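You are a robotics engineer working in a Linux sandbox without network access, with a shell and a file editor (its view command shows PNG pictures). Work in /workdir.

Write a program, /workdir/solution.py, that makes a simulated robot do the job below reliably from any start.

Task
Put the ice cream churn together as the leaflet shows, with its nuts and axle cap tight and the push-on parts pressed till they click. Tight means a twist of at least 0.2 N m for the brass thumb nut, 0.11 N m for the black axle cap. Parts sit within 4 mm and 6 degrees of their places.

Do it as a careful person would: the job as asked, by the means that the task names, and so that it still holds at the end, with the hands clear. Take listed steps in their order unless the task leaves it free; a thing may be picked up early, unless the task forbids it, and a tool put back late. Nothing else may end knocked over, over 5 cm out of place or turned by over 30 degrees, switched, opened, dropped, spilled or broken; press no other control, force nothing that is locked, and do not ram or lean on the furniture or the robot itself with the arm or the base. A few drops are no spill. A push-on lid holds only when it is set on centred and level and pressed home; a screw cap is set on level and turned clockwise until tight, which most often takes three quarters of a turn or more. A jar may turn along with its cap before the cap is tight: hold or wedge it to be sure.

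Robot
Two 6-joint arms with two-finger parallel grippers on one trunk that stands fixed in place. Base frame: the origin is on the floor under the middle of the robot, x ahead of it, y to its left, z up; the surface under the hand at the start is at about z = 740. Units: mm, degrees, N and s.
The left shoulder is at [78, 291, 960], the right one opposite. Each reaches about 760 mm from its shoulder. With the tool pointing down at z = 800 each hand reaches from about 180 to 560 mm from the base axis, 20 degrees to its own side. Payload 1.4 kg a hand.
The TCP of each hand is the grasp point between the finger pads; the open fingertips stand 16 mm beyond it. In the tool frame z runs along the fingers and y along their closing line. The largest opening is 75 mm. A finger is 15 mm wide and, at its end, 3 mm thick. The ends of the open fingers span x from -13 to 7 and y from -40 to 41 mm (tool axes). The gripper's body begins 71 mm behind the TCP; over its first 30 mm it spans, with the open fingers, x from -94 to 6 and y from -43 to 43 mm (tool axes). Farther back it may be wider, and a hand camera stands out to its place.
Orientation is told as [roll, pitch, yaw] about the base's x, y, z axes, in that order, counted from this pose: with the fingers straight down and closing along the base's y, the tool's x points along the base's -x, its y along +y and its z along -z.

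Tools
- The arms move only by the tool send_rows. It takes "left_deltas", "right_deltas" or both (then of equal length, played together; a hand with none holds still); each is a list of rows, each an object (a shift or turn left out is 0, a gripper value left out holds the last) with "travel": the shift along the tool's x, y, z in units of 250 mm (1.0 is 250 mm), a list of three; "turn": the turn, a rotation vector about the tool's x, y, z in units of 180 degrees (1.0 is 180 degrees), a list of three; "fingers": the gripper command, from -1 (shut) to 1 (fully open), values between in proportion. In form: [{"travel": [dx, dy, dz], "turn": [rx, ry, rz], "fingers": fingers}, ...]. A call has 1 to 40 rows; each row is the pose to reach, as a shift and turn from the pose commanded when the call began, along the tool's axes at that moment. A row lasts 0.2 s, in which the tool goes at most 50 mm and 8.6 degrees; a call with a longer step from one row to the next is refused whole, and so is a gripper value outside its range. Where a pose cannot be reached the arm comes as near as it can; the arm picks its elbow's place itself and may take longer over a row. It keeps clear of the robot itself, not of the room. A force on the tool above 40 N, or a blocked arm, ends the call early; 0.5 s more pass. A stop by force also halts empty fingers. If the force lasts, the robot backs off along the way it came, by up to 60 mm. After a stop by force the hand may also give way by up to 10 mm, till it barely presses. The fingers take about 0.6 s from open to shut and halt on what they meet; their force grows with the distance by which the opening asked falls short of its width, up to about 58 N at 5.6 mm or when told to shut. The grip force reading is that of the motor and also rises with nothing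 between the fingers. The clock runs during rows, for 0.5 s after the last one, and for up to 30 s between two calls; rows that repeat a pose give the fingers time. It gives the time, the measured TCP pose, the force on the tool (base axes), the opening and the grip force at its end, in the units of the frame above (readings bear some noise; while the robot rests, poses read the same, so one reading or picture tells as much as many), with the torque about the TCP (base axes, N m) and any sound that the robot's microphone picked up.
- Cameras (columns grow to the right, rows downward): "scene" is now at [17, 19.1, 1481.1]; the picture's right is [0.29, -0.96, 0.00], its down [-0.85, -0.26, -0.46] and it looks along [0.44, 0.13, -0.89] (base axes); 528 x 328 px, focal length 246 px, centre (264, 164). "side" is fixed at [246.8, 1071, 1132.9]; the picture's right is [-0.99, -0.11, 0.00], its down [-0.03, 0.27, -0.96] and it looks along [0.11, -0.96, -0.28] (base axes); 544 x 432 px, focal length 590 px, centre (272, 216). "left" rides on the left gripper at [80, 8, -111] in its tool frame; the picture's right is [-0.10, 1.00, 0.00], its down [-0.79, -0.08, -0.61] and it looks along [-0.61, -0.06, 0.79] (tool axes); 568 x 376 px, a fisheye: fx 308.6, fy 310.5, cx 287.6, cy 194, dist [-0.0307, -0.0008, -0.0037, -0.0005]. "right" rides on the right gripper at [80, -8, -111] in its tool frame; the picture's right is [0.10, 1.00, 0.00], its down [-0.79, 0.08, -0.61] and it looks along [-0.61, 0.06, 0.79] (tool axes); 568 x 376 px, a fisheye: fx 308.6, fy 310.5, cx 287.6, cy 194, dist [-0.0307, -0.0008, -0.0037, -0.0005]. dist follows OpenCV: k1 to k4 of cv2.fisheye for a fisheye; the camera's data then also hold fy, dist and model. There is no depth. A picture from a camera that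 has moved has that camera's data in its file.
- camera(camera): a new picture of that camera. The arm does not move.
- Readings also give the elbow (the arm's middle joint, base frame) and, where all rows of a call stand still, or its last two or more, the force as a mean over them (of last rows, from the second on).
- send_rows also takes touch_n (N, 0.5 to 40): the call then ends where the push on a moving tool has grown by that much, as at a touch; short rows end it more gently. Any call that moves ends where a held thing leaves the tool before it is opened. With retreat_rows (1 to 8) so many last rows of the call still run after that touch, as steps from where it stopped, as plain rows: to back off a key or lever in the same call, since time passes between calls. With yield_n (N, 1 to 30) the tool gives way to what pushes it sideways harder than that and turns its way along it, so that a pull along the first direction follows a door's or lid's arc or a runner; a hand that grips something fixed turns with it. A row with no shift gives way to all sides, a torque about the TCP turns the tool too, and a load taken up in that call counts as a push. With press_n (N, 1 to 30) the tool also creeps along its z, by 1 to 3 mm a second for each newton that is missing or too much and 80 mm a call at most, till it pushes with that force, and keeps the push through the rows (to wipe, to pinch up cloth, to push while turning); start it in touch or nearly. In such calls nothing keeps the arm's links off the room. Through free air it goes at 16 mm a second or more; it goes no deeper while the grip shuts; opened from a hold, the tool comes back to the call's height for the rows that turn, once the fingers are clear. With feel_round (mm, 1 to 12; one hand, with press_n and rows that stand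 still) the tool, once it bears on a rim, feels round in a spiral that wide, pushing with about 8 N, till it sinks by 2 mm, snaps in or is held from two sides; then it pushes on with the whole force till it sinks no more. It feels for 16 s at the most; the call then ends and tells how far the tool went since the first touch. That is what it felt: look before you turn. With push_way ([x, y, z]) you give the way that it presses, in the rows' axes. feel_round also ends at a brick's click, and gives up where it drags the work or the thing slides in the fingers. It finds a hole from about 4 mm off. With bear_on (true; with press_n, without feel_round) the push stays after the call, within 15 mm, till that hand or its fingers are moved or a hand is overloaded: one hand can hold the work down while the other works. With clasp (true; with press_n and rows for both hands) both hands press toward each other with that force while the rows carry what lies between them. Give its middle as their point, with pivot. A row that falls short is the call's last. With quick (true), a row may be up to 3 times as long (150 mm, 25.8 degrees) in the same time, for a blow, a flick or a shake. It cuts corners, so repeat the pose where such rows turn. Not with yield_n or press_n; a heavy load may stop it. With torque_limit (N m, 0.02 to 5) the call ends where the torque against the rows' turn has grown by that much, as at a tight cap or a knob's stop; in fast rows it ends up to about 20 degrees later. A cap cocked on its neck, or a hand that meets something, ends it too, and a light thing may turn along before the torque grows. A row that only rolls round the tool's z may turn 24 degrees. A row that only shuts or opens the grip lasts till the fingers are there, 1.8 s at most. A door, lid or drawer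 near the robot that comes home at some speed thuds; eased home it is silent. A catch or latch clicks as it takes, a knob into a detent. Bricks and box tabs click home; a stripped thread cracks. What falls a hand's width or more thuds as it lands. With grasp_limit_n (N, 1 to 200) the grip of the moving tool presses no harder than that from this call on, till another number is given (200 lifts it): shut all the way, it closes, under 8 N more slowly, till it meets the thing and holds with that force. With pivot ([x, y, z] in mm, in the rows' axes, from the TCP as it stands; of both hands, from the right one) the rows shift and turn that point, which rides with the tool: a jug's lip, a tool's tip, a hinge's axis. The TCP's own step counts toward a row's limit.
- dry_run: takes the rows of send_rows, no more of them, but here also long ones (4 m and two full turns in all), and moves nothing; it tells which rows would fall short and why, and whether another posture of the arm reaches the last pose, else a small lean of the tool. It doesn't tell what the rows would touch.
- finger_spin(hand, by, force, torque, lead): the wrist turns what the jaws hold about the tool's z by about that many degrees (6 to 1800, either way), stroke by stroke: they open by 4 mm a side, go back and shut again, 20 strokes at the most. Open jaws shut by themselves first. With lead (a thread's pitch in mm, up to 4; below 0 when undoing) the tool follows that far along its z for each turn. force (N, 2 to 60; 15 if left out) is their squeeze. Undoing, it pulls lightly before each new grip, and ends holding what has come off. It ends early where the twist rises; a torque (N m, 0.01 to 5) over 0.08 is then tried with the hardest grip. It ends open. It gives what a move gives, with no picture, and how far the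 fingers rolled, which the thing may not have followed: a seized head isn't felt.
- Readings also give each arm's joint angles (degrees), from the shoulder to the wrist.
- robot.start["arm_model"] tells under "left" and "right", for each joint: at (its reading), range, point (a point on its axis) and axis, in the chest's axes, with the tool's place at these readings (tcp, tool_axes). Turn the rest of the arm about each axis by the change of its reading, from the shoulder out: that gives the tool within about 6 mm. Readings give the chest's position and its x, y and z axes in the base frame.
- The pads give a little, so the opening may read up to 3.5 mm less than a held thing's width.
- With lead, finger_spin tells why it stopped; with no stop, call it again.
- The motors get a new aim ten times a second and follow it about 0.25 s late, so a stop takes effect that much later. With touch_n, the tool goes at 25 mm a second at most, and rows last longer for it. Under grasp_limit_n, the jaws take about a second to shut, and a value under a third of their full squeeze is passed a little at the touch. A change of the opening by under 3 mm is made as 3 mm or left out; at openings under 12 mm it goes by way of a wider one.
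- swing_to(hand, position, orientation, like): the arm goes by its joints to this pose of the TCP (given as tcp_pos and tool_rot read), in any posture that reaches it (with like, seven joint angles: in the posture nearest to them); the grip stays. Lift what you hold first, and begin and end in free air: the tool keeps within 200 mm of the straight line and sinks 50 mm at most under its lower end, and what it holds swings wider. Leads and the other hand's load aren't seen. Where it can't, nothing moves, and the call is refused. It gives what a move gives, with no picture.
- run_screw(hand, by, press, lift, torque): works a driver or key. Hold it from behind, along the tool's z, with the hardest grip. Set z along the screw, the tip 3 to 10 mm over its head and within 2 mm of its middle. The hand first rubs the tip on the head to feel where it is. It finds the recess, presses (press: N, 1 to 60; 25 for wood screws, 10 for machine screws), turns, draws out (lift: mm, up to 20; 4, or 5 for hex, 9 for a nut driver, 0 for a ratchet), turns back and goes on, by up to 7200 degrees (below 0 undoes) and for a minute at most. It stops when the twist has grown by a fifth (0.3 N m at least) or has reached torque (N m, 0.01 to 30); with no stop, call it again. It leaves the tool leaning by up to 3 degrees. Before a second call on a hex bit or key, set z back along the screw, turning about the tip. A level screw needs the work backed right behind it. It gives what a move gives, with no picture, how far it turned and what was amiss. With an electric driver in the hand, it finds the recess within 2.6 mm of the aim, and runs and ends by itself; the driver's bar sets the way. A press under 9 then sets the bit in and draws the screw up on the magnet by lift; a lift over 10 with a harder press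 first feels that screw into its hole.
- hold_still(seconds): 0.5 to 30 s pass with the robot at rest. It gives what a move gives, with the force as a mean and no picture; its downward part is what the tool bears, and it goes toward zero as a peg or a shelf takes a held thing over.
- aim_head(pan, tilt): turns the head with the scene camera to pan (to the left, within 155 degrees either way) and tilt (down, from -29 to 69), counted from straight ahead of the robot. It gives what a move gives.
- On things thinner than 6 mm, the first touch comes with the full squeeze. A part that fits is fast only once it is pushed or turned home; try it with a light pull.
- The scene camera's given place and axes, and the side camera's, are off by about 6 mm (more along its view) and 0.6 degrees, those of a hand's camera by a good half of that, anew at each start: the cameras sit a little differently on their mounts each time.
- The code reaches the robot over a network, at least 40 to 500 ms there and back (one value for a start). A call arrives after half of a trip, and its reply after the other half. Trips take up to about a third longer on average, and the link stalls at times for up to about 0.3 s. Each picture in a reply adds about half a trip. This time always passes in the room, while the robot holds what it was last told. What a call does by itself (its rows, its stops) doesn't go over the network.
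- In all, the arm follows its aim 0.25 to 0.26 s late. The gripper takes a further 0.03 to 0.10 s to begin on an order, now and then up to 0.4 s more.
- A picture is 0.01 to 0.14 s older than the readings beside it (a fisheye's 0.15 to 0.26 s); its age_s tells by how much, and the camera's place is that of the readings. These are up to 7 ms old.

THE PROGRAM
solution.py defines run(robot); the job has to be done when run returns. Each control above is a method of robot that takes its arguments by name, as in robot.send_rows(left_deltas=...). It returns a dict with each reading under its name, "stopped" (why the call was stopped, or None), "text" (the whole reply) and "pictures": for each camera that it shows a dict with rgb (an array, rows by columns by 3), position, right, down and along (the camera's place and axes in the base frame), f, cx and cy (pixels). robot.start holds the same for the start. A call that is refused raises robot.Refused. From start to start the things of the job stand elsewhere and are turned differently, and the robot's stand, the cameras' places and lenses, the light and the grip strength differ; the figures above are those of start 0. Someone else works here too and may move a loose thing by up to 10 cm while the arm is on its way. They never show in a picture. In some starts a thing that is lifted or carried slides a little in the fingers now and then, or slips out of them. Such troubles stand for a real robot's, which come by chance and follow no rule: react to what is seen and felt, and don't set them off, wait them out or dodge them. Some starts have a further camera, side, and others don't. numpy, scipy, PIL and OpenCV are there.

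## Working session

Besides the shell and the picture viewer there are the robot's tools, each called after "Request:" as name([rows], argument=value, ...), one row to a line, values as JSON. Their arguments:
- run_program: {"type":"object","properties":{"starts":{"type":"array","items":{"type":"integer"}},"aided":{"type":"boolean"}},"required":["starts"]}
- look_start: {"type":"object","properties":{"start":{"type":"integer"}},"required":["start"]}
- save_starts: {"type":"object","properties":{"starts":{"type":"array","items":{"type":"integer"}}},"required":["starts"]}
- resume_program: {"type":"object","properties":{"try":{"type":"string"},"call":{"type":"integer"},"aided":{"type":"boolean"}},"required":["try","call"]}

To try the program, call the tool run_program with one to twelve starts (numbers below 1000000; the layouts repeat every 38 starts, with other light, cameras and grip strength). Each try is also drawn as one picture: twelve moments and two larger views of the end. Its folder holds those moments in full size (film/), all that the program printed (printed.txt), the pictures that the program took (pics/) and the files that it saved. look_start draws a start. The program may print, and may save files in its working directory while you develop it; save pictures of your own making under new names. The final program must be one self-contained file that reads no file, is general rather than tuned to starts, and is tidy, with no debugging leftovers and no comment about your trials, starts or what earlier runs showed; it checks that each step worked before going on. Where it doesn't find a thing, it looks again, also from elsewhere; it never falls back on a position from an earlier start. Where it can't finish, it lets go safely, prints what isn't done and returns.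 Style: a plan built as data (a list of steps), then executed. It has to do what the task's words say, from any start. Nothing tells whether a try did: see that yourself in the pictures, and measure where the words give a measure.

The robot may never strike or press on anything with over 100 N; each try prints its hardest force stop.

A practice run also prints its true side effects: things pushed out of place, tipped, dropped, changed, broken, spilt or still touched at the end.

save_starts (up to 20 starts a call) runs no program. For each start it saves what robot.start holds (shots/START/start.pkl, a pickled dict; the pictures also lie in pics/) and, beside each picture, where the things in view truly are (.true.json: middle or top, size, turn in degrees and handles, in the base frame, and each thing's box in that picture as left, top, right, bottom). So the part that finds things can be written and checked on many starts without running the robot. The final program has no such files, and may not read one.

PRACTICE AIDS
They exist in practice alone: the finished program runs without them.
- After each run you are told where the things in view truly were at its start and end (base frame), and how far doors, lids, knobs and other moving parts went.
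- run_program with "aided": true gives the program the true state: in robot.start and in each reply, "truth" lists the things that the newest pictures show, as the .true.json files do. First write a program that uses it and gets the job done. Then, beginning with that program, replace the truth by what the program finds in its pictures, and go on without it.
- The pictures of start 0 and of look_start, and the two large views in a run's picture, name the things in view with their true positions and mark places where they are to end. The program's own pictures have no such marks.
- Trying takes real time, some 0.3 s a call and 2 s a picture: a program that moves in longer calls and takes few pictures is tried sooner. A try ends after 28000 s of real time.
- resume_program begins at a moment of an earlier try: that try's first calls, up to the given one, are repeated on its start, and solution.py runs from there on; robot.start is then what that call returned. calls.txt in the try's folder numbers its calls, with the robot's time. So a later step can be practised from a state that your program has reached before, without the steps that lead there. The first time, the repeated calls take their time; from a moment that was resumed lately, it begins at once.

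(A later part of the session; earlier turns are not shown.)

```bash
cd /workdir && cat src/f_find.py src/i_survey.py
```

```text
# ---------------------------------------------------------------- finding things

# Ranges of hue, saturation and lightness, from the logarithms of red / green, blue / green and green.
GREEN = (-185, -125), (0.2, 9), (0, 9)
WOOD = (-100, -15), (0.11, 9), (0, 9)
PAPER = (-200, 160), (0, 0.11), (4.9, 9)
TINTS = {"pail": GREEN, "can": None, "dasher": None, "lid": None, "bridge": GREEN,
         "large gear": ((-92, -76), (0.5, 9), (0, 9)), "crank": GREEN, "nut": ((-86, -64), (0.5, 9), (0, 9)),
         "small gear": ((-64, -36), (0.65, 9), (0, 9)), "grip": ((-22, 15), (0.45, 9), (0, 9)),
         "cap": ((-200, 160), (0, 0.4), (0, 4.3)), "cover": None}
# By how many degrees each part can be turned about its axis and look the same.
PERIODS = {"pail": 180, "can": 1, "dasher": 90, "lid": 1, "bridge": 360, "large gear": 360 / 26, "crank": 360,
           "nut": 1, "small gear": 360 / 14, "grip": 1, "cap": 1, "cover": 360}
UPRIGHT, LYING, UPSIDE_DOWN = rx([0, 90, 180])


def tinted(rgb, tint):
    red, green, blue = np.moveaxis(np.log(rgb + np.float32(6)), -1, 0)
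    hue = (np.degrees(np.arctan2(blue - green, red - green)) + 200) % 360 - 200
    values = hue, np.hypot(red - green, blue - green), green
    return np.all([(low <= value) & (value <= high) for value, (low, high) in zip(values, tint)], 0)


def tint_share(views, points, tint, farthest=600):
    """For each point, the share of the views that show it in this tint."""
    hits, count = np.zeros((2,) + points.shape[:-1], np.float32)
    for view in views:
        p = apply(np.float32(inv(view.camera)), np.float32(points))
        near = (norm(p) < farthest) & (p[..., 2] > 0.45 * norm(p))
        pixels = view.project(p[near])
        seen = sample(view.clear, pixels)
        hits[near] += seen * tinted(sample(view.smooth, pixels), tint)
        count[near] += seen
    return hits / (count + 0.3)


@cache
def sketch(kind, direction):
    """A few of a part's edges as they show from one direction."""
    shape = SHAPES[kind]
    way = unit(np.array(np.unravel_index(direction, (5, 5, 5))) - 1.97)
    edges = shape.outline(shape.centre + 350 * way)
    return np.float32(edges[:, np.int32(np.arange(64) * 0.618034 % 1 * edges.shape[1])])


def edge_score(views, kind, poses):
    """How well the pictures' edges run along those of a part at each of the poses."""
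    shape, (hits, count) = SHAPES[kind], np.zeros((2, len(poses)))
    for view in views:
        middle = apply(inv(view.camera), apply(poses, shape.centre))
        near = np.flatnonzero((norm(middle) < 450 + 2 * shape.radius) & (middle[:, 2] > 0.55 * norm(middle)))
        if len(near):
            placed = np.float32(inv(view.camera) @ poses[near])
            ways = np.int32(np.round(2 * unit(origin(inv(placed)) - shape.centre))) + 2
            keys, which = np.unique(ways @ [25, 5, 1], return_inverse=True)
            edges = np.array([sketch(kind, key) for key in keys])[which]
            pixels = view.project(apply(placed, edges[:, 0]))
            u, v = np.moveaxis(view.project(apply(placed, edges.sum(1))) - pixels, -1, 0)
            straight, slanted, seen = np.moveaxis(sample(view.grain, pixels / 2 - 0.25), -1, 0)
            hits[near] += (((u * u - v * v) * straight + 2 * u * v * slanted) / (u * u + v * v + 1e-6)).sum(1)
            count[near] += seen.sum(1)
    return hits / (count + 64)


def best_apart(poses, scores, count, gap):
    """The best poses that differ from each other by the gap (mm, on a 30 mm lever)."""
    marks, scores, chosen = apply(poses, 30 * np.eye(3)).reshape(-1, 9), scores.copy(), []
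    for _ in range(count):
        chosen.append(scores.argmax())
        scores[norm(marks - marks[chosen[-1]]) < gap * 1.7] -= 9
    return poses[chosen]


class Chart:
    """What some views show of a patch of the table, as seen from straight above, level by level."""

    CELL, STOREY, MARGIN = 3.0, 8.0, 50

    def __init__(self, views, low, high):
        self.views, self.levels = views, {}
        x, y = np.meshgrid(*[np.arange(a, b, self.CELL, np.float32) for a, b in zip(low[:2], high[:2])])
        self.spots = np.stack([x, y, 0 * x], -1)

    def padded(self, layer):
        return np.pad(cv2.GaussianBlur(layer, (0, 0), 0.7), self.MARGIN)

    def shifted(self, layer, by):
        column, row = np.int32(np.round(by[:2] / self.CELL)) + self.MARGIN
        return layer[row:row + self.spots.shape[0], column:column + self.spots.shape[1]]

    def edges(self, z):
        level = round((z - TABLE - 4) / self.STOREY) * self.STOREY + TABLE + 4
        if level not in self.levels:
            total = 0
            for view in self.views:
                p = apply(np.float32(inv(view.camera) @ at(z=level)), self.spots)
                pixels = view.project(p)
                clear = sample(view.clear, pixels) * (norm(p) < 600)
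                total = total + grain(sample(view.smooth, pixels) // 2, cv2.erode(clear, None))
            self.levels[level] = [self.padded(total[..., i] / (total[..., 2] + 1.5)) for i in (0, 1)]
        return self.levels[level]

    def guesses(self, kind, rest, known):
        """Poses in which a part that rests this way up may well stand."""
        shape = SHAPES[kind]
        rest = rest @ pose(-shape.centre)
        rest = at(z=TABLE + 6 - apply(rest, shape.hull)[:, 2].min()) @ rest
        points, directions = sketch(kind, np.int32(np.round(2 * rest[2, :3]) + 2) @ [25, 5, 1])
        core = apply(rest, shape.core[:24])
        colour = self.padded(tint_share(self.views, self.spots + np.median(core[:, 2]) * UP, TINTS[kind])) if TINTS[kind] else None
        poses, scores = [], []
        for spin in rz(np.arange(0, PERIODS[kind] if rest[2, 2] ** 2 > 0.5 else 360, 7.5)):
            score = 0
            for p, (u, v, _) in zip(apply(spin @ rest, points[:40]), rotate(spin @ rest, directions)):
                straight, slanted = (self.shifted(layer, p) for layer in self.edges(p[2]))
                score = score + straight * np.float32((u * u - v * v) / 40) + slanted * np.float32(u * v / 20)
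            if colour is not None:
                for p in apply(spin, core):
                    score = score + self.shifted(colour, p) * np.float32(0.5 / len(core))
                for p in apply(rz(np.arange(0, 360, 30)), (shape.radius + 8) * X):
                    score = score - self.shifted(colour, p) * np.float32(0.5 / 12)
            peaks = (score >= cv2.dilate(score, np.ones((5, 5)))) & (score > 0.3 * score.max())
            poses.append(pose(self.spots[peaks]) @ spin @ rest)
            scores.append(score[peaks])
        poses, scores = np.concatenate(poses), np.concatenate(scores)
        best = np.argsort(-scores)[:3000]
        for other in known:
            best = best[other.distance(apply(poses[best], shape.centre)) > 12]
        return best_apart(poses[best], scores[best], 12, 10) if len(best) else poses[:0]


def search(chart, kind, known, rests, hints=()):
    """The likeliest pose of a part on the chart, or None."""
    shape, views, rng = SHAPES[kind], chart.views, np.random.default_rng(1)

    def colour(poses):
        return tint_share(views, apply(poses, shape.core[:20]), TINTS[kind]).mean(-1) if TINTS[kind] else 0.8

    def score(poses):
        askew = wrap(angle(axis(poses), UP), 90) / 45
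        return (edge_score(views, kind, poses) + 0.15) * (colour(poses) + 0.2) * (1 - 0.4 * askew ** 2)

    poses = np.concatenate([chart.guesses(kind, rest, known) for rest in rests])
    if not len(poses):
        return None
    tilt = min(10, 300 / shape.radius)
    for size, count in (1, 12), (0.8, 8), (0.6, 6), (0.45, 5), (0.3, 4), (0.2, 4):
        moves = rng.normal(size=(len(poses), 50, 6)) * [1.5, 1.5, 3, 10 if kind == "bridge" else tilt, tilt, tilt] * size
        moves[:, 0] = 0
        tries = poses[:, None] @ pose(shape.centre) @ twist(moves) @ pose(-shape.centre)
        scores = score(tries.reshape(-1, 4, 4)).reshape(len(poses), -1)
        elite = np.take_along_axis(moves, np.argsort(-scores)[:, :5, None], 1)
        poses = poses @ pose(shape.centre) @ twist(np.average(elite, 1, [6, 3, 2, 1, 1])) @ pose(-shape.centre)
        poses = best_apart(poses, scores.max(1), count, 4)
    found = [Thing(kind, place) for place in [*poses, *hints]]
    for thing in found:
        adjust(views, [thing], (4, 3, 2, 1.5), known, steady=True)
        thing.colour = colour(thing.pose)
        thing.match *= (thing.colour + 0.2) * thing.sightings / (thing.sightings + 0.5 * len(shape.hull))
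    found.sort(key=lambda thing: -thing.match)
    found[0].rivals = found[1:]
    return found[0]


def find_leaflet(chart):
    """The leaflet shows on the table as a long pale strip with wood before it."""
    pale = np.subtract(*[tint_share(chart.views, chart.spots + (TABLE + 4) * UP, tint, 800) for tint in (PAPER, WOOD)])
    x, y, yaw = grid(np.arange(450, 950, 8), np.arange(-300, 500, 8), np.arange(-30, 31, 3))
    marks = [(dx, dy, np.sign(dx)) for dx in (-8, 8, -20, 20) for dy in range(-200, 201, 50)]
    marks += [(10, k * dy, weight) for k in (-1, 1) for dy, weight in ((203, 2), (222, -2), (240, -2), (270, -2))]
    start = x + 1j * y - complex(*chart.spots[0, 0, :2])
    score = sum(weight * sample(pale, ((start + complex(dx, dy) * 1j ** (yaw / 90)) / chart.CELL)[:, None].view(float))
                for dx, dy, weight in marks)
    best = score.argmax()
    return Thing("leaflet", at(x[best], y[best], TABLE) @ rz(yaw[best]))


# ---------------------------------------------------------------- taking stock

SURVEY = {
    "left": [(-33, 30, 81, 79, 53, 92), (13, 10, 96, 72, 59, 109), (35, 12, 76, 73, 99, 97), (37, -1, 109, 64, 112, 82),
             (60, 16, 98, 72, 130, -109), (47, 19, 79, 70, 122, -105), (0, 17, 83, 81, 128, -96),
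             (-25, -6, 119, 30, 99, -107), (-29, -11, 105, 59, 88, -76), (-22, 8, 80, 84, 90, 0), (-5, 5, 88, 78, 83, -10)],
    "right": [(-33, 30, 81, 79, 53, 92), (-10, 5, 90, 75, 80, 70), (13, 10, 96, 72, 59, 109), (35, 12, 76, 73, 99, 97),
              (37, -1, 109, 64, 112, 82), (35, 10, 78, 84, 90, 0), (60, 16, 98, 72, 130, -109),
              (47, 19, 79, 70, 122, -105), (40, -6, 119, 45, 99, -107), (25, -11, 105, 69, 88, -56), (8, 8, 82, 82, 83, 10)],
}
STOCK = ["pail", "bridge", "large gear", "crank", "nut", "nut", "small gear", "grip", "lid", "can", "dasher", "cap", "cover"]
GOOD_MATCH = 0.17


def survey(room):
    """Looks over the table with both hands, calibrates them and finds every part."""
    views = []
    for arm in room.arms:
        arm.move(Arm.PARKED)
    for arm in room.arms:
        for q in SURVEY[arm.name]:
            arm.move(q, rest=3)
            views.append(arm.look())
        arm.move(Arm.PARKED)
        calibrate_mount(arm, [view for view in views if view.arm is arm])
    calibrate_by_details(room.arms, views)
    room.things = [find_leaflet(Chart(views, (420, -550), (1000, 750)))]
    chart = Chart(views, (150, -650), (880, 750))
    for kind in STOCK:
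        room.things.append(search(chart, kind, room.things, [LYING if kind == "grip" else UPRIGHT]))
    parts = room.things[1:]
    parts[0].expect(at(*origin(parts[0].pose)[:2], TABLE) @ rz(heading(axis(parts[0].pose, 0))), (8, 8, 0.3, 0.1, 0.1, 30))
    adjust(views, parts, (3, 2, 2), parts, room.arms)
    for part in parts[1:]:
        part.expect_at_rest(0.5)
    adjust(views, parts, (2, 1.5, 1.5), parts, room.arms)
```

```bash
cd /workdir && cat src/g_arm.py src/h_room.py
```

```text
# ---------------------------------------------------------------- moving an arm

WEIGHTS = {"can": 1.6, "dasher": 0.5, "lid": 0.5, "bridge": 1.0}


class Trouble(Exception):
    """A step did not go as planned."""


class Arm:
    """Drives one arm by its joints, making up for their softness and friction."""

    STIFFNESS = np.radians([80, 80, 80, 10, 10, 10])
    FRICTION = np.array([0.25, 0.8, 0.45, 0.45, 0.4, 0.4])
    PARKED = np.array([-50, -5, 100, 80, 90, 0.0])
    WIDEST = 75.0

    def __init__(self, robot, name):
        self.robot, self.name, self.side = robot, name, SIDES[name]
        self.q, self.swing, self.held, self.fingers = np.zeros(6), 0, None, 1.0
        self.read(robot.start)
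        self.aim, self.drift = self.q, np.eye(4)
        self.lags = np.outer([-1, 1], self.FRICTION)
        picture = self.lens = robot.start["pictures"].get(name) or self.picture()
        u, _, v = np.linalg.svd(np.transpose([picture["right"], picture["down"], picture["along"]]))
        self.calibration = Calibration(self.side, inv(links(self.side, self.q)[-1]) @ pose(picture["position"], u @ v))

    def read(self, reply):
        roll, pitch, yaw = reply[self.name + "_tool_rot"]
        q = joints_for(self.side, pose(reply[self.name + "_tcp_pos"]) @ rz(yaw) @ ry(pitch) @ rx(roll) @ ry(180))
        if abs(q[0] - self.q[0]) > 0.15:
            self.swing = np.sign(q[0] - self.q[0])
        self.q, self.opening, self.reply = q, reply[self.name + "_gripper_width"], reply

    @property
    def tool(self):
        """The tool's true pose; `drift` is what the last picture showed it to be off the calibration."""
        return self.drift @ self.calibration.tool(self.q, self.swing)

    def joints(self, tool):
        return self.calibration.joints(inv(self.drift) @ tool, self.swing)

    def picture(self):
        return self.robot.camera(camera=self.name)["pictures"][self.name]

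    def look(self):
        return View(self, self.picture())

    def play(self, aims, **options):
        """Sends one row for each set of joint aims. Returns what the replies said."""
        aims, said = np.clip(aims, JOINT_RANGE[:, 0] + 0.3, JOINT_RANGE[:, 1] - 0.3), ""
        if np.isnan(aims).any():
            raise Trouble("a pose is out of reach")
        for some in np.split(aims, range(20, len(aims), 20)):
            steps = untwist(inv(links(self.side, self.aim)[-1]) @ links(self.side, some)[-1])
            rows = [{"travel": list(s[:3] / 250), "turn": list(s[3:] / 180), "fingers": self.fingers} for s in steps]
            self.read(self.robot.send_rows(**{self.name + "_deltas": rows}, **options))
            self.aim, said = some[-1], said + self.reply["text"]
            if self.reply["stopped"] or "out of reach" in self.reply["text"]:
                why = self.reply["stopped"] or "out of reach"
                self.rebase()
                raise Trouble(f"the {self.name} arm was stopped: {why}")
        return said

    def rebase(self):
        """Sets the aim to where the arm stands, after the robot has changed it by itself."""
        self.aim = self.q
        with contextlib.suppress(self.robot.Refused):
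            self.read(self.robot.swing_to(hand=self.name, position=self.reply[self.name + "_tcp_pos"],
                                          orientation=self.reply[self.name + "_tool_rot"]))

    def glide(self, aims, speed=1.0, rest=1):
        """Leads the aim through these joint angles at a share of the full speed, then rests some rows."""
        aims = np.vstack([self.aim, aims])
        fine = np.vstack([np.linspace(a, b, 12, endpoint=False) for a, b in zip(aims, aims[1:])] + [aims[-1]])
        tools = links(self.side, np.nan_to_num(fine))[-1]
        steps = untwist(inv(tools[:-1]) @ tools[1:])
        gone = np.r_[0, np.cumsum(np.maximum(norm(steps[:, :3]) / 45, norm(steps[:, 3:]) / 8))] / speed
        marks = np.linspace(0, gone[-1], int(gone[-1]) + 2)[1:]
        return self.play(np.transpose([np.interp(np.r_[marks, [gone[-1]] * rest], gone, j) for j in fine.T]))

    def lag(self, way):
        """How far the aim has to lead each joint to move it that way (-1, 0 or 1)."""
        load = self.effort(apply(self.tool @ self.held.pose, self.held.shape.centre), WEIGHTS.get(self.held.kind, 0.15) * UP) if self.held else 0
        return self.lags.mean(0) + load + way * (self.lags[1] - self.lags[0]) / 2

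    def move(self, postures, speed=1.0, rest=1):
        """Moves through free air, and learns how far the joints trail their aims."""
        postures = np.vstack([self.q, postures])
        moves = np.diff(postures, axis=0)
        leads = self.lag(np.sign(moves))
        self.glide(np.stack([postures[:-1] + leads, postures[1:] + leads], 1).reshape(-1, 6), speed, rest)
        for lags, way in zip(self.lags, (-1, 1)):
            lags += 0.6 * np.clip(postures[-1] - self.q, -0.3, 0.3) * (np.sign(moves[-1]) == way)

    def slide(self, tool, speed=0.3, rest=1):
        """Moves the tool along a straight line."""
        way = untwist(inv(self.tool) @ tool)
        self.move(self.joints(self.tool @ twist(np.linspace(0, way, int(norm(way) / 12) + 2)[1:])), speed, rest)

    def settle(self, tool, point, within, raised=0.0, tries=6):
        """Brings a point of the tool frame exactly to where this pose has it, but for `raised`
        degrees of the shoulder. The stiff joints stay where they stick once they are near."""
        lift = raised * np.eye(6)[1]
        for _ in range(tries):
            off = self.joints(tool) - self.q - lift
            off[abs(off) < [0.25, 0.15, 0.25, 0.5, 0.5, 0.25]] = 0
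            spots = apply(self.drift @ self.calibration.tool(self.q + lift + off + np.eye(3, 6, 3) * [[1], [1], [0]],
                                                             np.sign(off[0]) or self.swing), point)[:, :2]
            slopes, miss = (spots[:2] - spots[2]).T, apply(tool, point)[:2] - spots[2]
            if norm(miss) < within and not off.any():
                break
            trim = np.linalg.solve(slopes.T @ slopes + 0.3 * np.eye(2), slopes.T @ miss)
            off[3:5] += trim * (abs(trim) > within / 8)
            self.move(self.q + off, 0.03)

    def effort(self, point, force, moment=np.zeros(3)):
        """How far the aim has to lead the joints for a force at a point and a moment."""
        return joint_torques(self.side, links(self.side, self.q), point, force, moment) / self.STIFFNESS

    def wrench(self, point):
        """Force and moment that the joints exert about a point, their friction included."""
        units = np.array([self.effort(point, e[:3], e[3:]) for e in np.eye(6)])
        return np.linalg.solve(units.T, self.aim - self.q - self.lag(0))

    def open(self, width):
        self.fingers = float(min(width, self.WIDEST) * 2 / self.WIDEST - 1)
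        self.play([self.aim] * 3)

    def shut(self, force):
        self.fingers = -1.0
        self.play([self.aim] * 7, grasp_limit_n=force)


def hand_balls(opening):
    """Balls (x, y, z, radius) in the tool frame that cover fingers, gripper and camera."""
    balls = []
    for z, back, thick, count in [(13, -4.5, 3, 4), (8, -9, 4, 4), (2, -14, 5, 5), (-6, -20, 6.5, 5), (-16, -27, 9, 5),
                                  (-28, -35, 14, 4), (-42, -47, 20, 4), (-58, -68, 26, 4)]:
        balls += [(x, sign * (opening + thick) / 2, z, thick / 2)
                  for x in np.linspace(back, 7 - thick / 2, count) for sign in (-1, 1)]
    balls += [(x, y, -80, 17) for x in (-80, -56, -32, -8) for y in (-40, -20, 0, 20, 40)]
    balls += [(-44, 0, z, 42) for z in (-115, -150, -185)]
    return np.array(balls + [(15, 0, -118, 14), (45, 0, -120, 14), (70, 0, -120, 16), (96, 0, -126, 27)])


# ---------------------------------------------------------------- keeping clear, and looking

class Room:
    """The arms and everything known to stand around them."""

    def __init__(self, robot):
        self.arms = [Arm(robot, name) for name in SIDES]
        self.things, self.rng = [], np.random.default_rng(0)

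    def clearance(self, arm, q, opening=None, spare=(), load=True):
        """Least gap between the arm, with what it holds, and the things not spared. The gap of the
        upper parts counts less, since they are less surely placed."""
        frames = arm.calibration.stand @ np.array(links(arm.side, np.nan_to_num(q) + arm.calibration.zeros))
        balls = hand_balls(arm.opening if opening is None else opening)
        if arm.held and load:
            hull = arm.held.shape.hull
            hull = apply(arm.held.pose, hull[::len(hull) // 70 + 1])
            balls = np.r_[balls, np.c_[hull, np.zeros(len(hull))]]
        forearm = np.linspace(origin(frames[2]), origin(frames[3]), 6, axis=-2)
        points = np.concatenate([apply(frames[-1], balls[:, :3]), forearm], -2)
        radii = np.r_[balls[:, 3] + 4 * (balls[:, 2] < -50), [50] * 6]
        body = [norm(np.maximum(points[..., ::2] - [155, 880], 0)) - 18, norm(points[..., :2]) - 45,
                norm(points[..., :2] - [60, -300 * arm.side]) - 70]
        gaps = np.min(body, 0) - radii
        gaps = np.minimum(gaps, points[..., 2] - np.where((radii < 3) & ("table" in spare), TABLE, BOARD + radii))
        for thing in self.things:
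            if thing not in spare and not thing.holder:
                near = norm(points - apply(thing.pose, thing.shape.centre)) < thing.shape.radius + radii + 25
                if near.any():
                    gaps[near] = np.minimum(gaps[near], thing.distance(points[near]) - np.broadcast_to(radii, near.shape)[near])
        return gaps.min(-1)

    def passable(self, arm, a, b, gaps):
        """Whether the way between two postures keeps clear; near its ends their own gaps will do."""
        length = norm((b - a) * [8, 8, 6, 4, 3, 2])
        gone = np.linspace(0, length, int(length / 12) + 3)
        need = [np.interp(far, (0, 50, 160), (min(gap - 0.5, 6), np.clip(gap - 0.5, 2, 8), 15))
                for gap, far in zip(gaps, (gone, gone[::-1]))]
        return (self.clearance(arm, np.linspace(a, b, len(gone))) >= np.minimum(*need)).all()

    def route(self, arm, goal):
        ends = np.array([arm.q, goal])
        gaps = self.clearance(arm, ends)
        if self.passable(arm, *ends, gaps):
            return [goal]
        for size in (3, 6, 10, 15, 22, 30):
            stops = []
            for end, gap in zip(ends, gaps):
                near = end + size * self.rng.normal([0, -1, 0, 0, 0, 0], [0.5, 0.5, 0.8, 1, 0.3, 0.3], (16, 6))
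                tool = links(arm.side, end)[-1]
                near = np.r_[joints_for(arm.side, np.array([at(z=5 * size) @ tool, tool @ at(z=-5 * size)])), near]
                near = near[joint_margin(near) > 1]
                stops.append([q for q in near[self.clearance(arm, near) > 20][:5] if self.passable(arm, end, q, (gap, 20))])
            for a, b in sorted(itertools.product(*stops), key=lambda pair: norm(pair[0] - pair[1])):
                if self.passable(arm, a, b, (20, 20)):
                    return [a, b, goal]
        raise Trouble("no clear way was found")

    def go(self, arm, goal, rest=1):
        """Moves to a posture along a clear way, slowly at its end."""
        way = np.vstack([arm.q, self.route(arm, goal)])
        arm.drift = np.eye(4)
        arm.move(way[1:], 0.7 if arm.held else 1, rest)

    def viewpoints(self, arm, marks, distance, count, like):
        """Clear postures, not far from `like`, that show the marks from different sides."""
        n, middle, mount = 3000, marks.mean(0), arm.calibration.mount
        out = heading(middle - [60, 300 * arm.side, 0])
        lean = rz(out) @ ry(-self.rng.uniform(-10, 45, n)) @ rx(self.rng.normal(0, 12, n))
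        facing = lean @ rz(self.rng.uniform(-115, 115, n)) @ ry(180) @ pose(rotation=mount[:3, :3])
        ray = unit(np.c_[self.rng.normal(0, 0.15, n), self.rng.uniform(-0.45, 0.05, n), np.ones(n)])
        cameras = pose(middle) @ facing @ pose(-ray * distance * self.rng.uniform(0.9, 1.35, (n, 1)))
        q = arm.calibration.rough_joints(cameras @ inv(mount))
        ways = unit(origin(cameras) - middle)
        keep = np.flatnonzero((joint_margin(q) > 3) & (ways[:, 2] > 0.4))[:400]
        keep = keep[self.clearance(arm, q[keep]) > 20]
        if not len(keep):
            raise Trouble("there is no place to look from")
        q, cameras, ways = q[keep], cameras[keep], ways[keep]
        p = apply(inv(cameras), marks).reshape(-1, 3)
        lens = View(arm, arm.lens)
        seen = sample(lens.clear, lens.project(p)) > 0
        for thing in self.things:
            if thing.holder is arm:
                seen &= ~thing.shape.hides(apply(inv(thing.pose) @ mount, p), origin(inv(thing.pose) @ mount))
            elif not thing.holder and thing.kind != "cover":
                eyes = np.repeat(origin(inv(thing.pose) @ cameras), len(marks), 0)
                seen &= ~thing.shape.hides(np.tile(apply(inv(thing.pose), marks), (len(q), 1)), eyes)
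        merit = 3 * seen.reshape(len(q), -1).mean(1) - norm(q - like) / 120 - norm(origin(cameras) - middle) / distance
        chosen = []
        for _ in range(count):
            chosen.append(merit.argmax())
            merit = merit - 1.2 * np.exp(-(angle(ways, ways[chosen[-1]]) / 28) ** 2)
        return q[chosen[::-1]]

    def look_at(self, arm, marks, distance, count, like):
        views = []
        for q in self.viewpoints(arm, marks, distance, count, like):
            self.go(arm, q, rest=3)
            views.append(arm.look())
        return views
```

```bash
cd /workdir && cat src/j_handle.py dev/hooks.py dev/x1.py dev/x2.py
```

```text
# ---------------------------------------------------------------- picking up and putting down

PAD = np.array([-0.5, 0, 9])
ROUND, ACROSS = range(0, 360, 15), (0, 180)


@dataclass(frozen=True)
class Hold:
    """A way to hold a part: where the pads' ends meet it, how wide it is there, and the grip force."""
    point: tuple
    width: float
    force: float = 45
    yaws: tuple = ROUND
    tilts: tuple = range(-35, 50, 5)
    around: tuple = (0,)
    cost: float = 0


HOLDS = {
    "pail": [Hold((0, 73.3, 99), 8, 58, ACROSS, range(0, 60, 5), ROUND)],
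    "can": [Hold((0, 40.5, 94), 3, 45, ACROSS, range(0, 75, 5), ROUND)],
    "dasher": [Hold((0, 0, 79), 14), Hold((0, 0, 112), 8, tilts=range(0, 85, 5), cost=0.5)],
    "lid": [Hold((0, 0, 16.5), 26)],
    "bridge": [Hold((x, 0, 8.5), 54, yaws=ACROSS, cost=abs(x - 10) / 40) for x in (-10, 10, 25, 50)]
    + [Hold((36, 0, 22), 8, 58, cost=0.5)],
    "nut": [Hold((0, 0, 9), 26.6)],
    "large gear": [Hold((0, 0, 18), 20.6)],
    "small gear": [Hold((0, 0, 7.6), 24)],
    "cover": [Hold((x, 0, 12), 60, 25, ACROSS, cost=abs(x) / 20) for x in (-15, 0, 15)],
    "crank": [Hold((0, 0, 7.6), 28, yaws=(-45, -30, -15, 0, 15, 30, 45, 135, 150, 165, 180, 195, 210, 225))],
    "cap": [Hold((0, 0, 8), 23.6)],
    "grip": [Hold((0, 0, 23), 23, tilts=range(-50, 135, 5))],
}


@dataclass
class Grasp:
    arm: Arm
    hold: Hold
    tool: np.ndarray
    cost: float

    @property
    def opening(self):
        return min(self.hold.width + 16, Arm.WIDEST)


@cache
def hold_poses(kind, hold):
    """The tool's poses in the part's frame in which the open hand clears the part, and their tilts."""
    around, yaw, tilt = grid(hold.around, hold.yaws, hold.tilts)
    tools = rz(around) @ pose(hold.point) @ rz(yaw) @ ry(180 - tilt) @ pose(-PAD)
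    balls = hand_balls(hold.width + 10)
    free = (SHAPES[kind].distance(apply(tools, balls[:, :3])) - balls[:, 3]).min(1) > 1.5
    return tools[free], tilt[free]


def strain(arm, tools, rise):
    """How awkward it is to be at these tool poses and `rise` above them; infinite where it can't be done."""
    margin = np.minimum(*[joint_margin(arm.calibration.rough_joints(at(z=z) @ tools)) for z in (0, rise)])
    return np.where(margin > 2, 4 / np.maximum(margin, 1), np.inf)


def crowding(room, arm, tools, opening, spare):
    gap = room.clearance(arm, arm.calibration.rough_joints(tools), opening, spare, load=False)
    return np.where(gap > 0.5, 3 / np.clip(gap, 0.5, 8), np.inf)


def cheapest(costs, surcharge, batch=40, rounds=12):
    """Index and cost of the best choice, working out the slow surcharge only where it can matter."""
    order, best = np.argsort(costs), (np.inf, 0)
    for some in np.split(order[:batch * rounds], range(batch, min(len(order), batch * rounds), batch)):
        some = some[costs[some] < best[0] - 0.5]
        if len(some):
            best = min(best, *zip(costs[some] + surcharge(some), some))
    return best[::-1]


def plan_grasp(room, thing, start, ends, rise, arms):
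    """The best grasp to take a part from its start to one of the ends."""
    found = []
    for arm, hold in itertools.product(arms, HOLDS[thing.kind]):
        tools, tilts = hold_poses(thing.kind, hold)
        first = strain(arm, start @ tools, 12) + (tilts / 30) ** 2 + (angle(axis(start @ tools), -UP) / 60) ** 2 + hold.cost
        tools, first = tools[first < np.inf], first[first < np.inf]
        if len(tools):
            first += np.maximum(*[crowding(room, arm, start @ tools @ at(z=-back), hold.width + 16, (thing, "table")) for back in (0, 32)])
            costs = (first[:, None] + strain(arm, ends @ tools[:, None], rise)).ravel()
            best, cost = cheapest(costs, lambda i: crowding(room, arm, ends[i % len(ends)] @ tools[i // len(ends)],
                                                            hold.width + 8, (thing, "table")))
            found.append(Grasp(arm, hold, tools[best // len(ends)], cost))
    return min(found, key=lambda grasp: grasp.cost, default=Grasp(None, None, None, np.inf))


def marks_of(thing):
    points = thing.shape.outline(thing.shape.centre + 300 * thing.pose[2, :3] + 1)[0]
    return apply(thing.pose, points[::len(points) // 20 + 1])


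def inspect(room, arm, thing, like):
    """Looks closely at a loose part and sets its pose. Where it has gone, looks again from farther off."""
    others = [other for other in room.things if other is not thing and not other.holder]
    extra = 0
    for _ in range(5):
        middle, reach = apply(thing.pose, thing.shape.centre), thing.shape.radius + 70 + extra
        views = room.look_at(arm, marks_of(thing), 160 + thing.shape.radius + extra, 3, like)
        found = search(Chart(views, middle - reach, middle + reach), thing.kind, others,
                       [UPRIGHT if thing.pose[2, 2] > 0.6 else LYING], [thing.pose])
        if not found or found.match < GOOD_MATCH:
            print("  not found", thing.kind, found and found.match)
            extra = min(extra + 110, 200)
            continue
        thing.pose = found.pose
        if not extra and norm(apply(thing.pose, thing.shape.centre) - middle) < 25:
            thing.expect_at_rest(1)
            adjust(views, [thing], (2, 1.5, 1.5), room.things)
            return views
        extra = 0
    raise Trouble(f"the {thing.kind} is not where it was")


def pick(room, thing, grasp, views):
    arm = grasp.arm
    arm.open(grasp.opening)
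    room.go(arm, arm.joints(thing.pose @ grasp.tool @ at(z=-32)), rest=3)
    view = arm.look()
    adjust(views + [view], [thing], (4, 2, 1.5), room.things)
    arm.drift = view.tool @ inv(arm.tool)
    tool = thing.pose @ grasp.tool
    arm.slide(tool, 0.2)
    arm.settle(tool, PAD, 0.6, tries=3)
    before = arm.tool
    arm.shut(grasp.hold.force)
    print(thing.kind, "opening", arm.opening, untwist(inv(tool) @ before), untwist(inv(tool) @ arm.tool))
    if not -5 < arm.opening - grasp.hold.width < 3:
        raise Trouble(f"the fingers missed the {thing.kind}")
    off = origin(inv(before) @ tool) * [1, 0, 1]
    arm.held, thing.holder, thing.hold = thing, arm, grasp.hold
    thing.pose = pose(off) @ inv(grasp.tool)
    thing.expect(thing.pose, (1.5, 0.3, 1, 1.5, 3, 2), grasp.tool @ pose(PAD))
    arm.slide(at(z=12) @ arm.tool, 0.2, rest=0)
    arm.move(arm.q - [0, 4, 0, 0, 0, 0], 0.4, rest=3)
    adjust([arm.look()], [thing], (6, 4, 3, 2, 1.5), steady=True)
    print(" in hand", thing.match, untwist(thing.pose @ inv(thing.expected)))


def release(room, arm):
    """Opens the fingers and draws them straight back."""
    thing = arm.held
    thing.pose, thing.holder, arm.held = arm.tool @ thing.pose, None, None
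    arm.open(thing.hold.width + 10)
    arm.slide(at(z=5) @ arm.tool @ at(z=-28), 0.25)
import pickle,os,sys,time,io
np.set_printoptions(precision=2,suppress=True,linewidth=200,legacy='1.25')
cv2.setNumThreads(0)
class Spy:
    def __init__(s,robot): s.r=robot; s.n=0; s.start=robot.start; s.Refused=robot.Refused; s.truth=robot.start.get('truth')
    def __getattr__(s,k):
        f=getattr(s.r,k)
        def g(**kw):
            r=f(**kw); s.n+=1
            if r.get('truth'): s.truth=r['truth']
            return r
        return g
_G=globals()
class _P(pickle.Pickler):
    def persistent_id(s,o):
        if isinstance(o,Spy): return ('robot',)
        if isinstance(o,type) and _G.get(o.__name__) is o: return ('g',o.__name__)
        if isinstance(o,Shape): return ('shape',[k for k,v in SHAPES.items() if v is o][0])
def save(name,room):
    room.calls=room.arms[0].robot.n
    with open(name+'.pkl','wb') as f: _P(f).dump(room)
    print('SAVED',name,'call',room.calls)
def restore(path,robot):
    class U(pickle.Unpickler):
        def persistent_load(s,p): return robot if p[0]=='robot' else _G[p[1]] if p[0]=='g' else SHAPES[p[1]]
    room=U(open(path,'rb')).load()
    if robot: robot.n=room.calls
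    return room
_play=Arm.play
def _logplay(s,aims,**kw):
    try: return _play(s,aims,**kw)
    finally:
        r=s.reply
        with open('plays.pkl','ab') as f: pickle.dump(dict(n=s.robot.n,h=s.name,rows=len(aims),aim=s.aim,q=s.q,tool=s.tool,by=[sys._getframe(i).f_code.co_name for i in (1,2,3,4)],opening=s.opening,force=r[s.name+'_contact_force'],moment=r[s.name+'_moment'],text=r['text'],lags=s.lags.copy()),f)
Arm.play=_logplay
_look=Arm.look
def _loglook(s):
    v=_look(s); v.n=s.robot.n; v.truth=s.robot.truth; return v
Arm.look=_loglook
_adjust=adjust
def adjust(views,things,reaches,others=(),arms=(),**kw):
    r=_adjust(views,things,reaches,others,arms,**kw)
    by=sys._getframe(1).f_code.co_name
    if by!='search' and hasattr(views[0],'n') and not _G.get('OFFLINE'):
        with open('fits.pkl','ab') as f: pickle.dump(dict(by=by,views=[dict(n=v.n,h=v.arm.name,q=v.q,swing=v.swing,opening=v.opening,nudge=v.nudge,truth=v.truth,cal=(v.arm.calibration.given_mount,v.arm.calibration.errors)) for v in views],things=[dict(kind=t.kind,pose=t.pose,holder=t.holder and t.holder.name,fit=t in things,match=t.match,prior=(t.expected,t.spread,t.frame)) for t in dict.fromkeys([*things,*others])]),f)
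    return r
def truth(robot,*words):
    for t in robot.truth or []:
        if any(t['name'].endswith(w) for w in words): print('   T',t['name'],t['centre'],t['yaw'],t['tilt'],t['foot_top_z'])
def sync(room,run,n):
    f=open(f'/workdir/runs/{run}/plays.pkl','rb'); robot=room.arms[0].robot; robot.n=n
    try:
        while 1:
            e=pickle.load(f)
            for a in room.arms:
                if e['n']<=n and e['h']==a.name: a.aim=e['aim']; a.lags=e['lags']
    except EOFError: pass
    for a in room.arms: a.read(robot.start)
def get(room,kind,i=0): return [t for t in room.things if t.kind==kind][i]
def odd(arm): return [l for l in arm.reply['text'].split('\n') if not l.startswith(('left_','right_','time','chest','left joints','right joints'))]
def take(room,th,ends,rise):
    g=plan_grasp(room,th,th.pose,ends,rise,room.arms)
    for a in room.arms:
        if a is not g.arm and norm(a.q-Arm.PARKED)>5: room.go(a,Arm.PARKED)
    g.arm.open(75)
    for i in range(3):
        try: V=inspect(room,g.arm,th,g.arm.joints(th.pose@g.tool)); break
        except Trouble as e: print(e)
    print('##',th.kind,round(th.match,2),origin(th.pose),angle(axis(th.pose),UP).round(1))
    g=plan_grasp(room,th,th.pose,ends,rise,[g.arm]); print(' grasp',g.arm.name,round(g.cost,1),angle(axis(g.tool),-UP).round(),g.arm.joints(th.pose@g.tool).round())
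    pick(room,th,g,V); return g.arm
def put(room,th,parent,rel,yaws,enter,rise,marks,fitted,force=6,tag=None,let=True):
    arm=take(room,th,parent.pose@rel@rz(yaws),rise); tag=tag or th.kind.replace(' ','_')
    tools=parent.pose@rel@rz(yaws)@inv(th.pose)
    c=strain(arm,tools,rise)+crowding(room,arm,tools,th.hold.width+8,(th,'table')); rel=rel@rz(yaws[c.argmin()]); th.rel=rel; th.parent=parent
    goal=lambda z: parent.pose@rel@at(z=z)@inv(th.pose)
    V=room.look_at(arm,apply(parent.pose,marks),180+th.shape.radius*1.2,3,arm.joints(goal(rise)))
    for t in fitted: t.expect(t.pose,(3,3,1,.3,.3,2))
    adjust(V,[th]+fitted,(5,3,2,1.5),room.things); print(' seen',[(t.kind,round(t.match,2),origin(t.pose)) for t in [th]+fitted])
    room.go(arm,arm.joints(goal(rise))); arm.slide(goal(enter+5),.2)
    for i in range(2):
        arm.settle(goal(enter+1),origin(th.pose),.5,.55,3); arm.play([arm.aim]); V.append(arm.look()); e=untwist(inv(parent.pose@rel)@arm.tool@th.pose)
        adjust(V,[th]+fitted,(3,2,1.5),room.things); arm.drift=V[-1].tool@inv(arm.tool)@arm.drift
        print(' hover',e,untwist(inv(parent.pose@rel)@arm.tool@th.pose))
    arm.settle(goal(enter),origin(th.pose),.4,.55); room.V=V; save('over_'+tag,room)
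    show(arm,'set'); arm.move(arm.q+[0,1.1,0,0,0,0],.04); show(arm,'poke')
    for i in range(5):
        if where(arm)[2]<enter-2.5: break
        arm.move(arm.q-[0,.9,0,0,0,0],.1); arm.settle(goal(enter),origin(th.pose),.4,.55);  arm.move(arm.q+[0,1.3,0,0,0,0],.04); show(arm,'poke')
    while where(arm)[2]>8:
        z=where(arm)[2]; arm.slide(goal(max(3,z-25)),.1); show(arm,'down')
        if where(arm)[2]>z-3: break
    for f in range(3,force+1,3): push(arm,f); print('   F%d'%f,where(arm)[2].round(1),arm.reply[arm.name+'_contact_force'][2],*odd(arm),end='')
    print()
    arm.glide(arm.q+arm.lag(0),.2); show(arm,'relaxed'); save('held_'+tag,room)
    if let: letgo(room,arm,tag)
def letgo(room,arm,tag):
    th=arm.held; release(room,arm); arm.play([arm.aim]*2); arm.look(); truth(arm.robot,th.kind.split()[-1],'pail'); save(tag,room)
def where(arm): th=arm.held; return untwist(inv(th.parent.pose@th.rel)@arm.tool@th.pose)
def push(arm,f): arm.glide(arm.q+arm.lag(0)+arm.effort(origin(arm.tool@arm.held.pose),-f*UP),.1,2)
def show(arm,tag): print('  ',tag,where(arm).round(1),arm.reply[arm.name+'_contact_force'],arm.opening,*odd(arm))
def ringmarks(r,z,x=0): return apply(at(x,0,z)@rz(np.arange(0,360,30)),r*X)
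R=np.arange(0,360,15.)
def best_stroke(room,arm,th,place):
    yaws=np.arange(360,-360,-5.); best=(0,)
    for tilt in range(-20,60,5):
        g=pose(th.hold.point)@ry(180-tilt)@pose(-PAD); tools=place@rz(yaws)@g; q=arm.calibration.rough_joints(tools)
        ok=(joint_margin(q)>4)&(room.clearance(arm,q,th.hold.width+10,(th,),False)>1)
        run=0
        for i,o in enumerate(ok):
            run=run+1 if o else 0
            if min(run,37)-abs(tilt)/10>best[0]: best=(min(run,37)-abs(tilt)/10,g,yaws[i-min(run,37)+1],yaws[i],tilt)
    return best[1:]
def screw(room,arm,n,grip=15,lim=.3,chunk=30):
    th=arm.held; place=th.parent.pose@th.rel; z=where(arm)[2]+1; arm.open(th.hold.width+10); arm.held=th.holder=None; th.pose=place@at(z=z)
    g,a,b,tilt=best_stroke(room,arm,th,place); print('stroke',a,b,tilt)
    arm.slide(at(z=20)@arm.tool); room.go(arm,arm.joints(place@at(z=z+20)@rz(a)@g))
    for k in range(n):
        T=lambda y: place@at(z=z)@rz(y)@g
        arm.slide(T(a),.2); arm.look(); t=[t for t in arm.robot.truth if t['name'].endswith(th.kind) and norm(t['centre'][:2]-origin(place)[:2])<20][0]; p=[t for t in arm.robot.truth if t['name'].endswith('pail')][0]
        print(t['centre'],t['yaw'],t['tilt'],p['centre'][:2],p['yaw'],end=' '); z=t['foot_top_z'][0]-origin(place)[2]+1
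        arm.shut(grip); done=False
        for y in np.arange(a,b+1,-chunk):
            Q=arm.joints(T(np.linspace(y,max(y-chunk,b),5))); arm.glide(Q[1:]+arm.lag(np.sign(np.diff(Q,axis=0)))+arm.effort(origin(place),-3*UP),.7)
            m=-arm.reply[arm.name+'_moment'][2]; print('%d/%d'%(-100*m,17.5*(arm.aim-arm.q)[5]),*odd(arm),end=' ')
            if -m>lim: done=True; break
        print(); arm.glide(arm.q+arm.lag(0)); arm.open(th.hold.width+10)
        if done: break
        arm.move(arm.joints(T(np.linspace(b,a,12))))
    arm.slide(at(z=25)@arm.tool); arm.look(); truth(arm.robot,th.kind,'pail'); th.pose=place
def stir(arm,r,f,turns=2.5,n=30):
    t=np.linspace(0,1,n+1); rad=r*np.interp(t,(0,.85,1),(0,1,0)); tool=arm.tool
    Q=arm.joints(pose(rad[:,None]*axis(rz(360*turns*t),0))@tool); Q+=arm.q-Q[0]; d=np.diff(Q,axis=0)
    return arm.play(Q[1:]+arm.lag(np.clip(d/.05,-1,1))+arm.effort(origin(tool@arm.held.pose),-f*UP))
def run(robot):
    robot=Spy(robot); room=restore('/workdir/runs/020_start29/over_nut.pkl',robot); arm=room.arms[1]; th=arm.held
    adjust(room.V,[th],(3,2,1.5),room.things,steady=True); print(origin(th.pose))
    goal=lambda z,o: pose(o)@th.parent.pose@th.rel@at(z=z)@inv(th.pose)
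    for mode,r,a in [(m,r,a) for m in 'sf' for r,a in ((0,0),(1.5,0),(1.5,180),(2.5,90),(2.5,270),(3.5,45),(3.5,225),(6,135))]:
        o=r*axis(rz(a),0); arm.slide(goal(19,o),.2); arm.settle(goal(12,o),origin(th.pose),.4,.55,4); s=where(arm)[:3]
        arm.move(arm.q+[0,1.1,0,0,0,0],.04); p=where(arm)[:3]; push(arm,4); z1=where(arm)[2]; said=''
        if mode=='s': stir(arm,4,4)
        else:
            arm.read(robot.send_rows(right_deltas=[{}]*2,press_n=8,feel_round=5,push_way=list(-arm.tool[2,:3]))); said=odd(arm); arm.rebase()
        push(arm,4); print(mode,r,a,s.round(1),p.round(1),z1.round(1),where(arm)[:3].round(1),arm.reply['right_contact_force'][2],str(said)[:200])
    arm.slide(goal(19,0*X),.2,3); adjust([arm.look()],[th],(4,3,2,1.5),room.things,steady=True); print(origin(th.pose))
```

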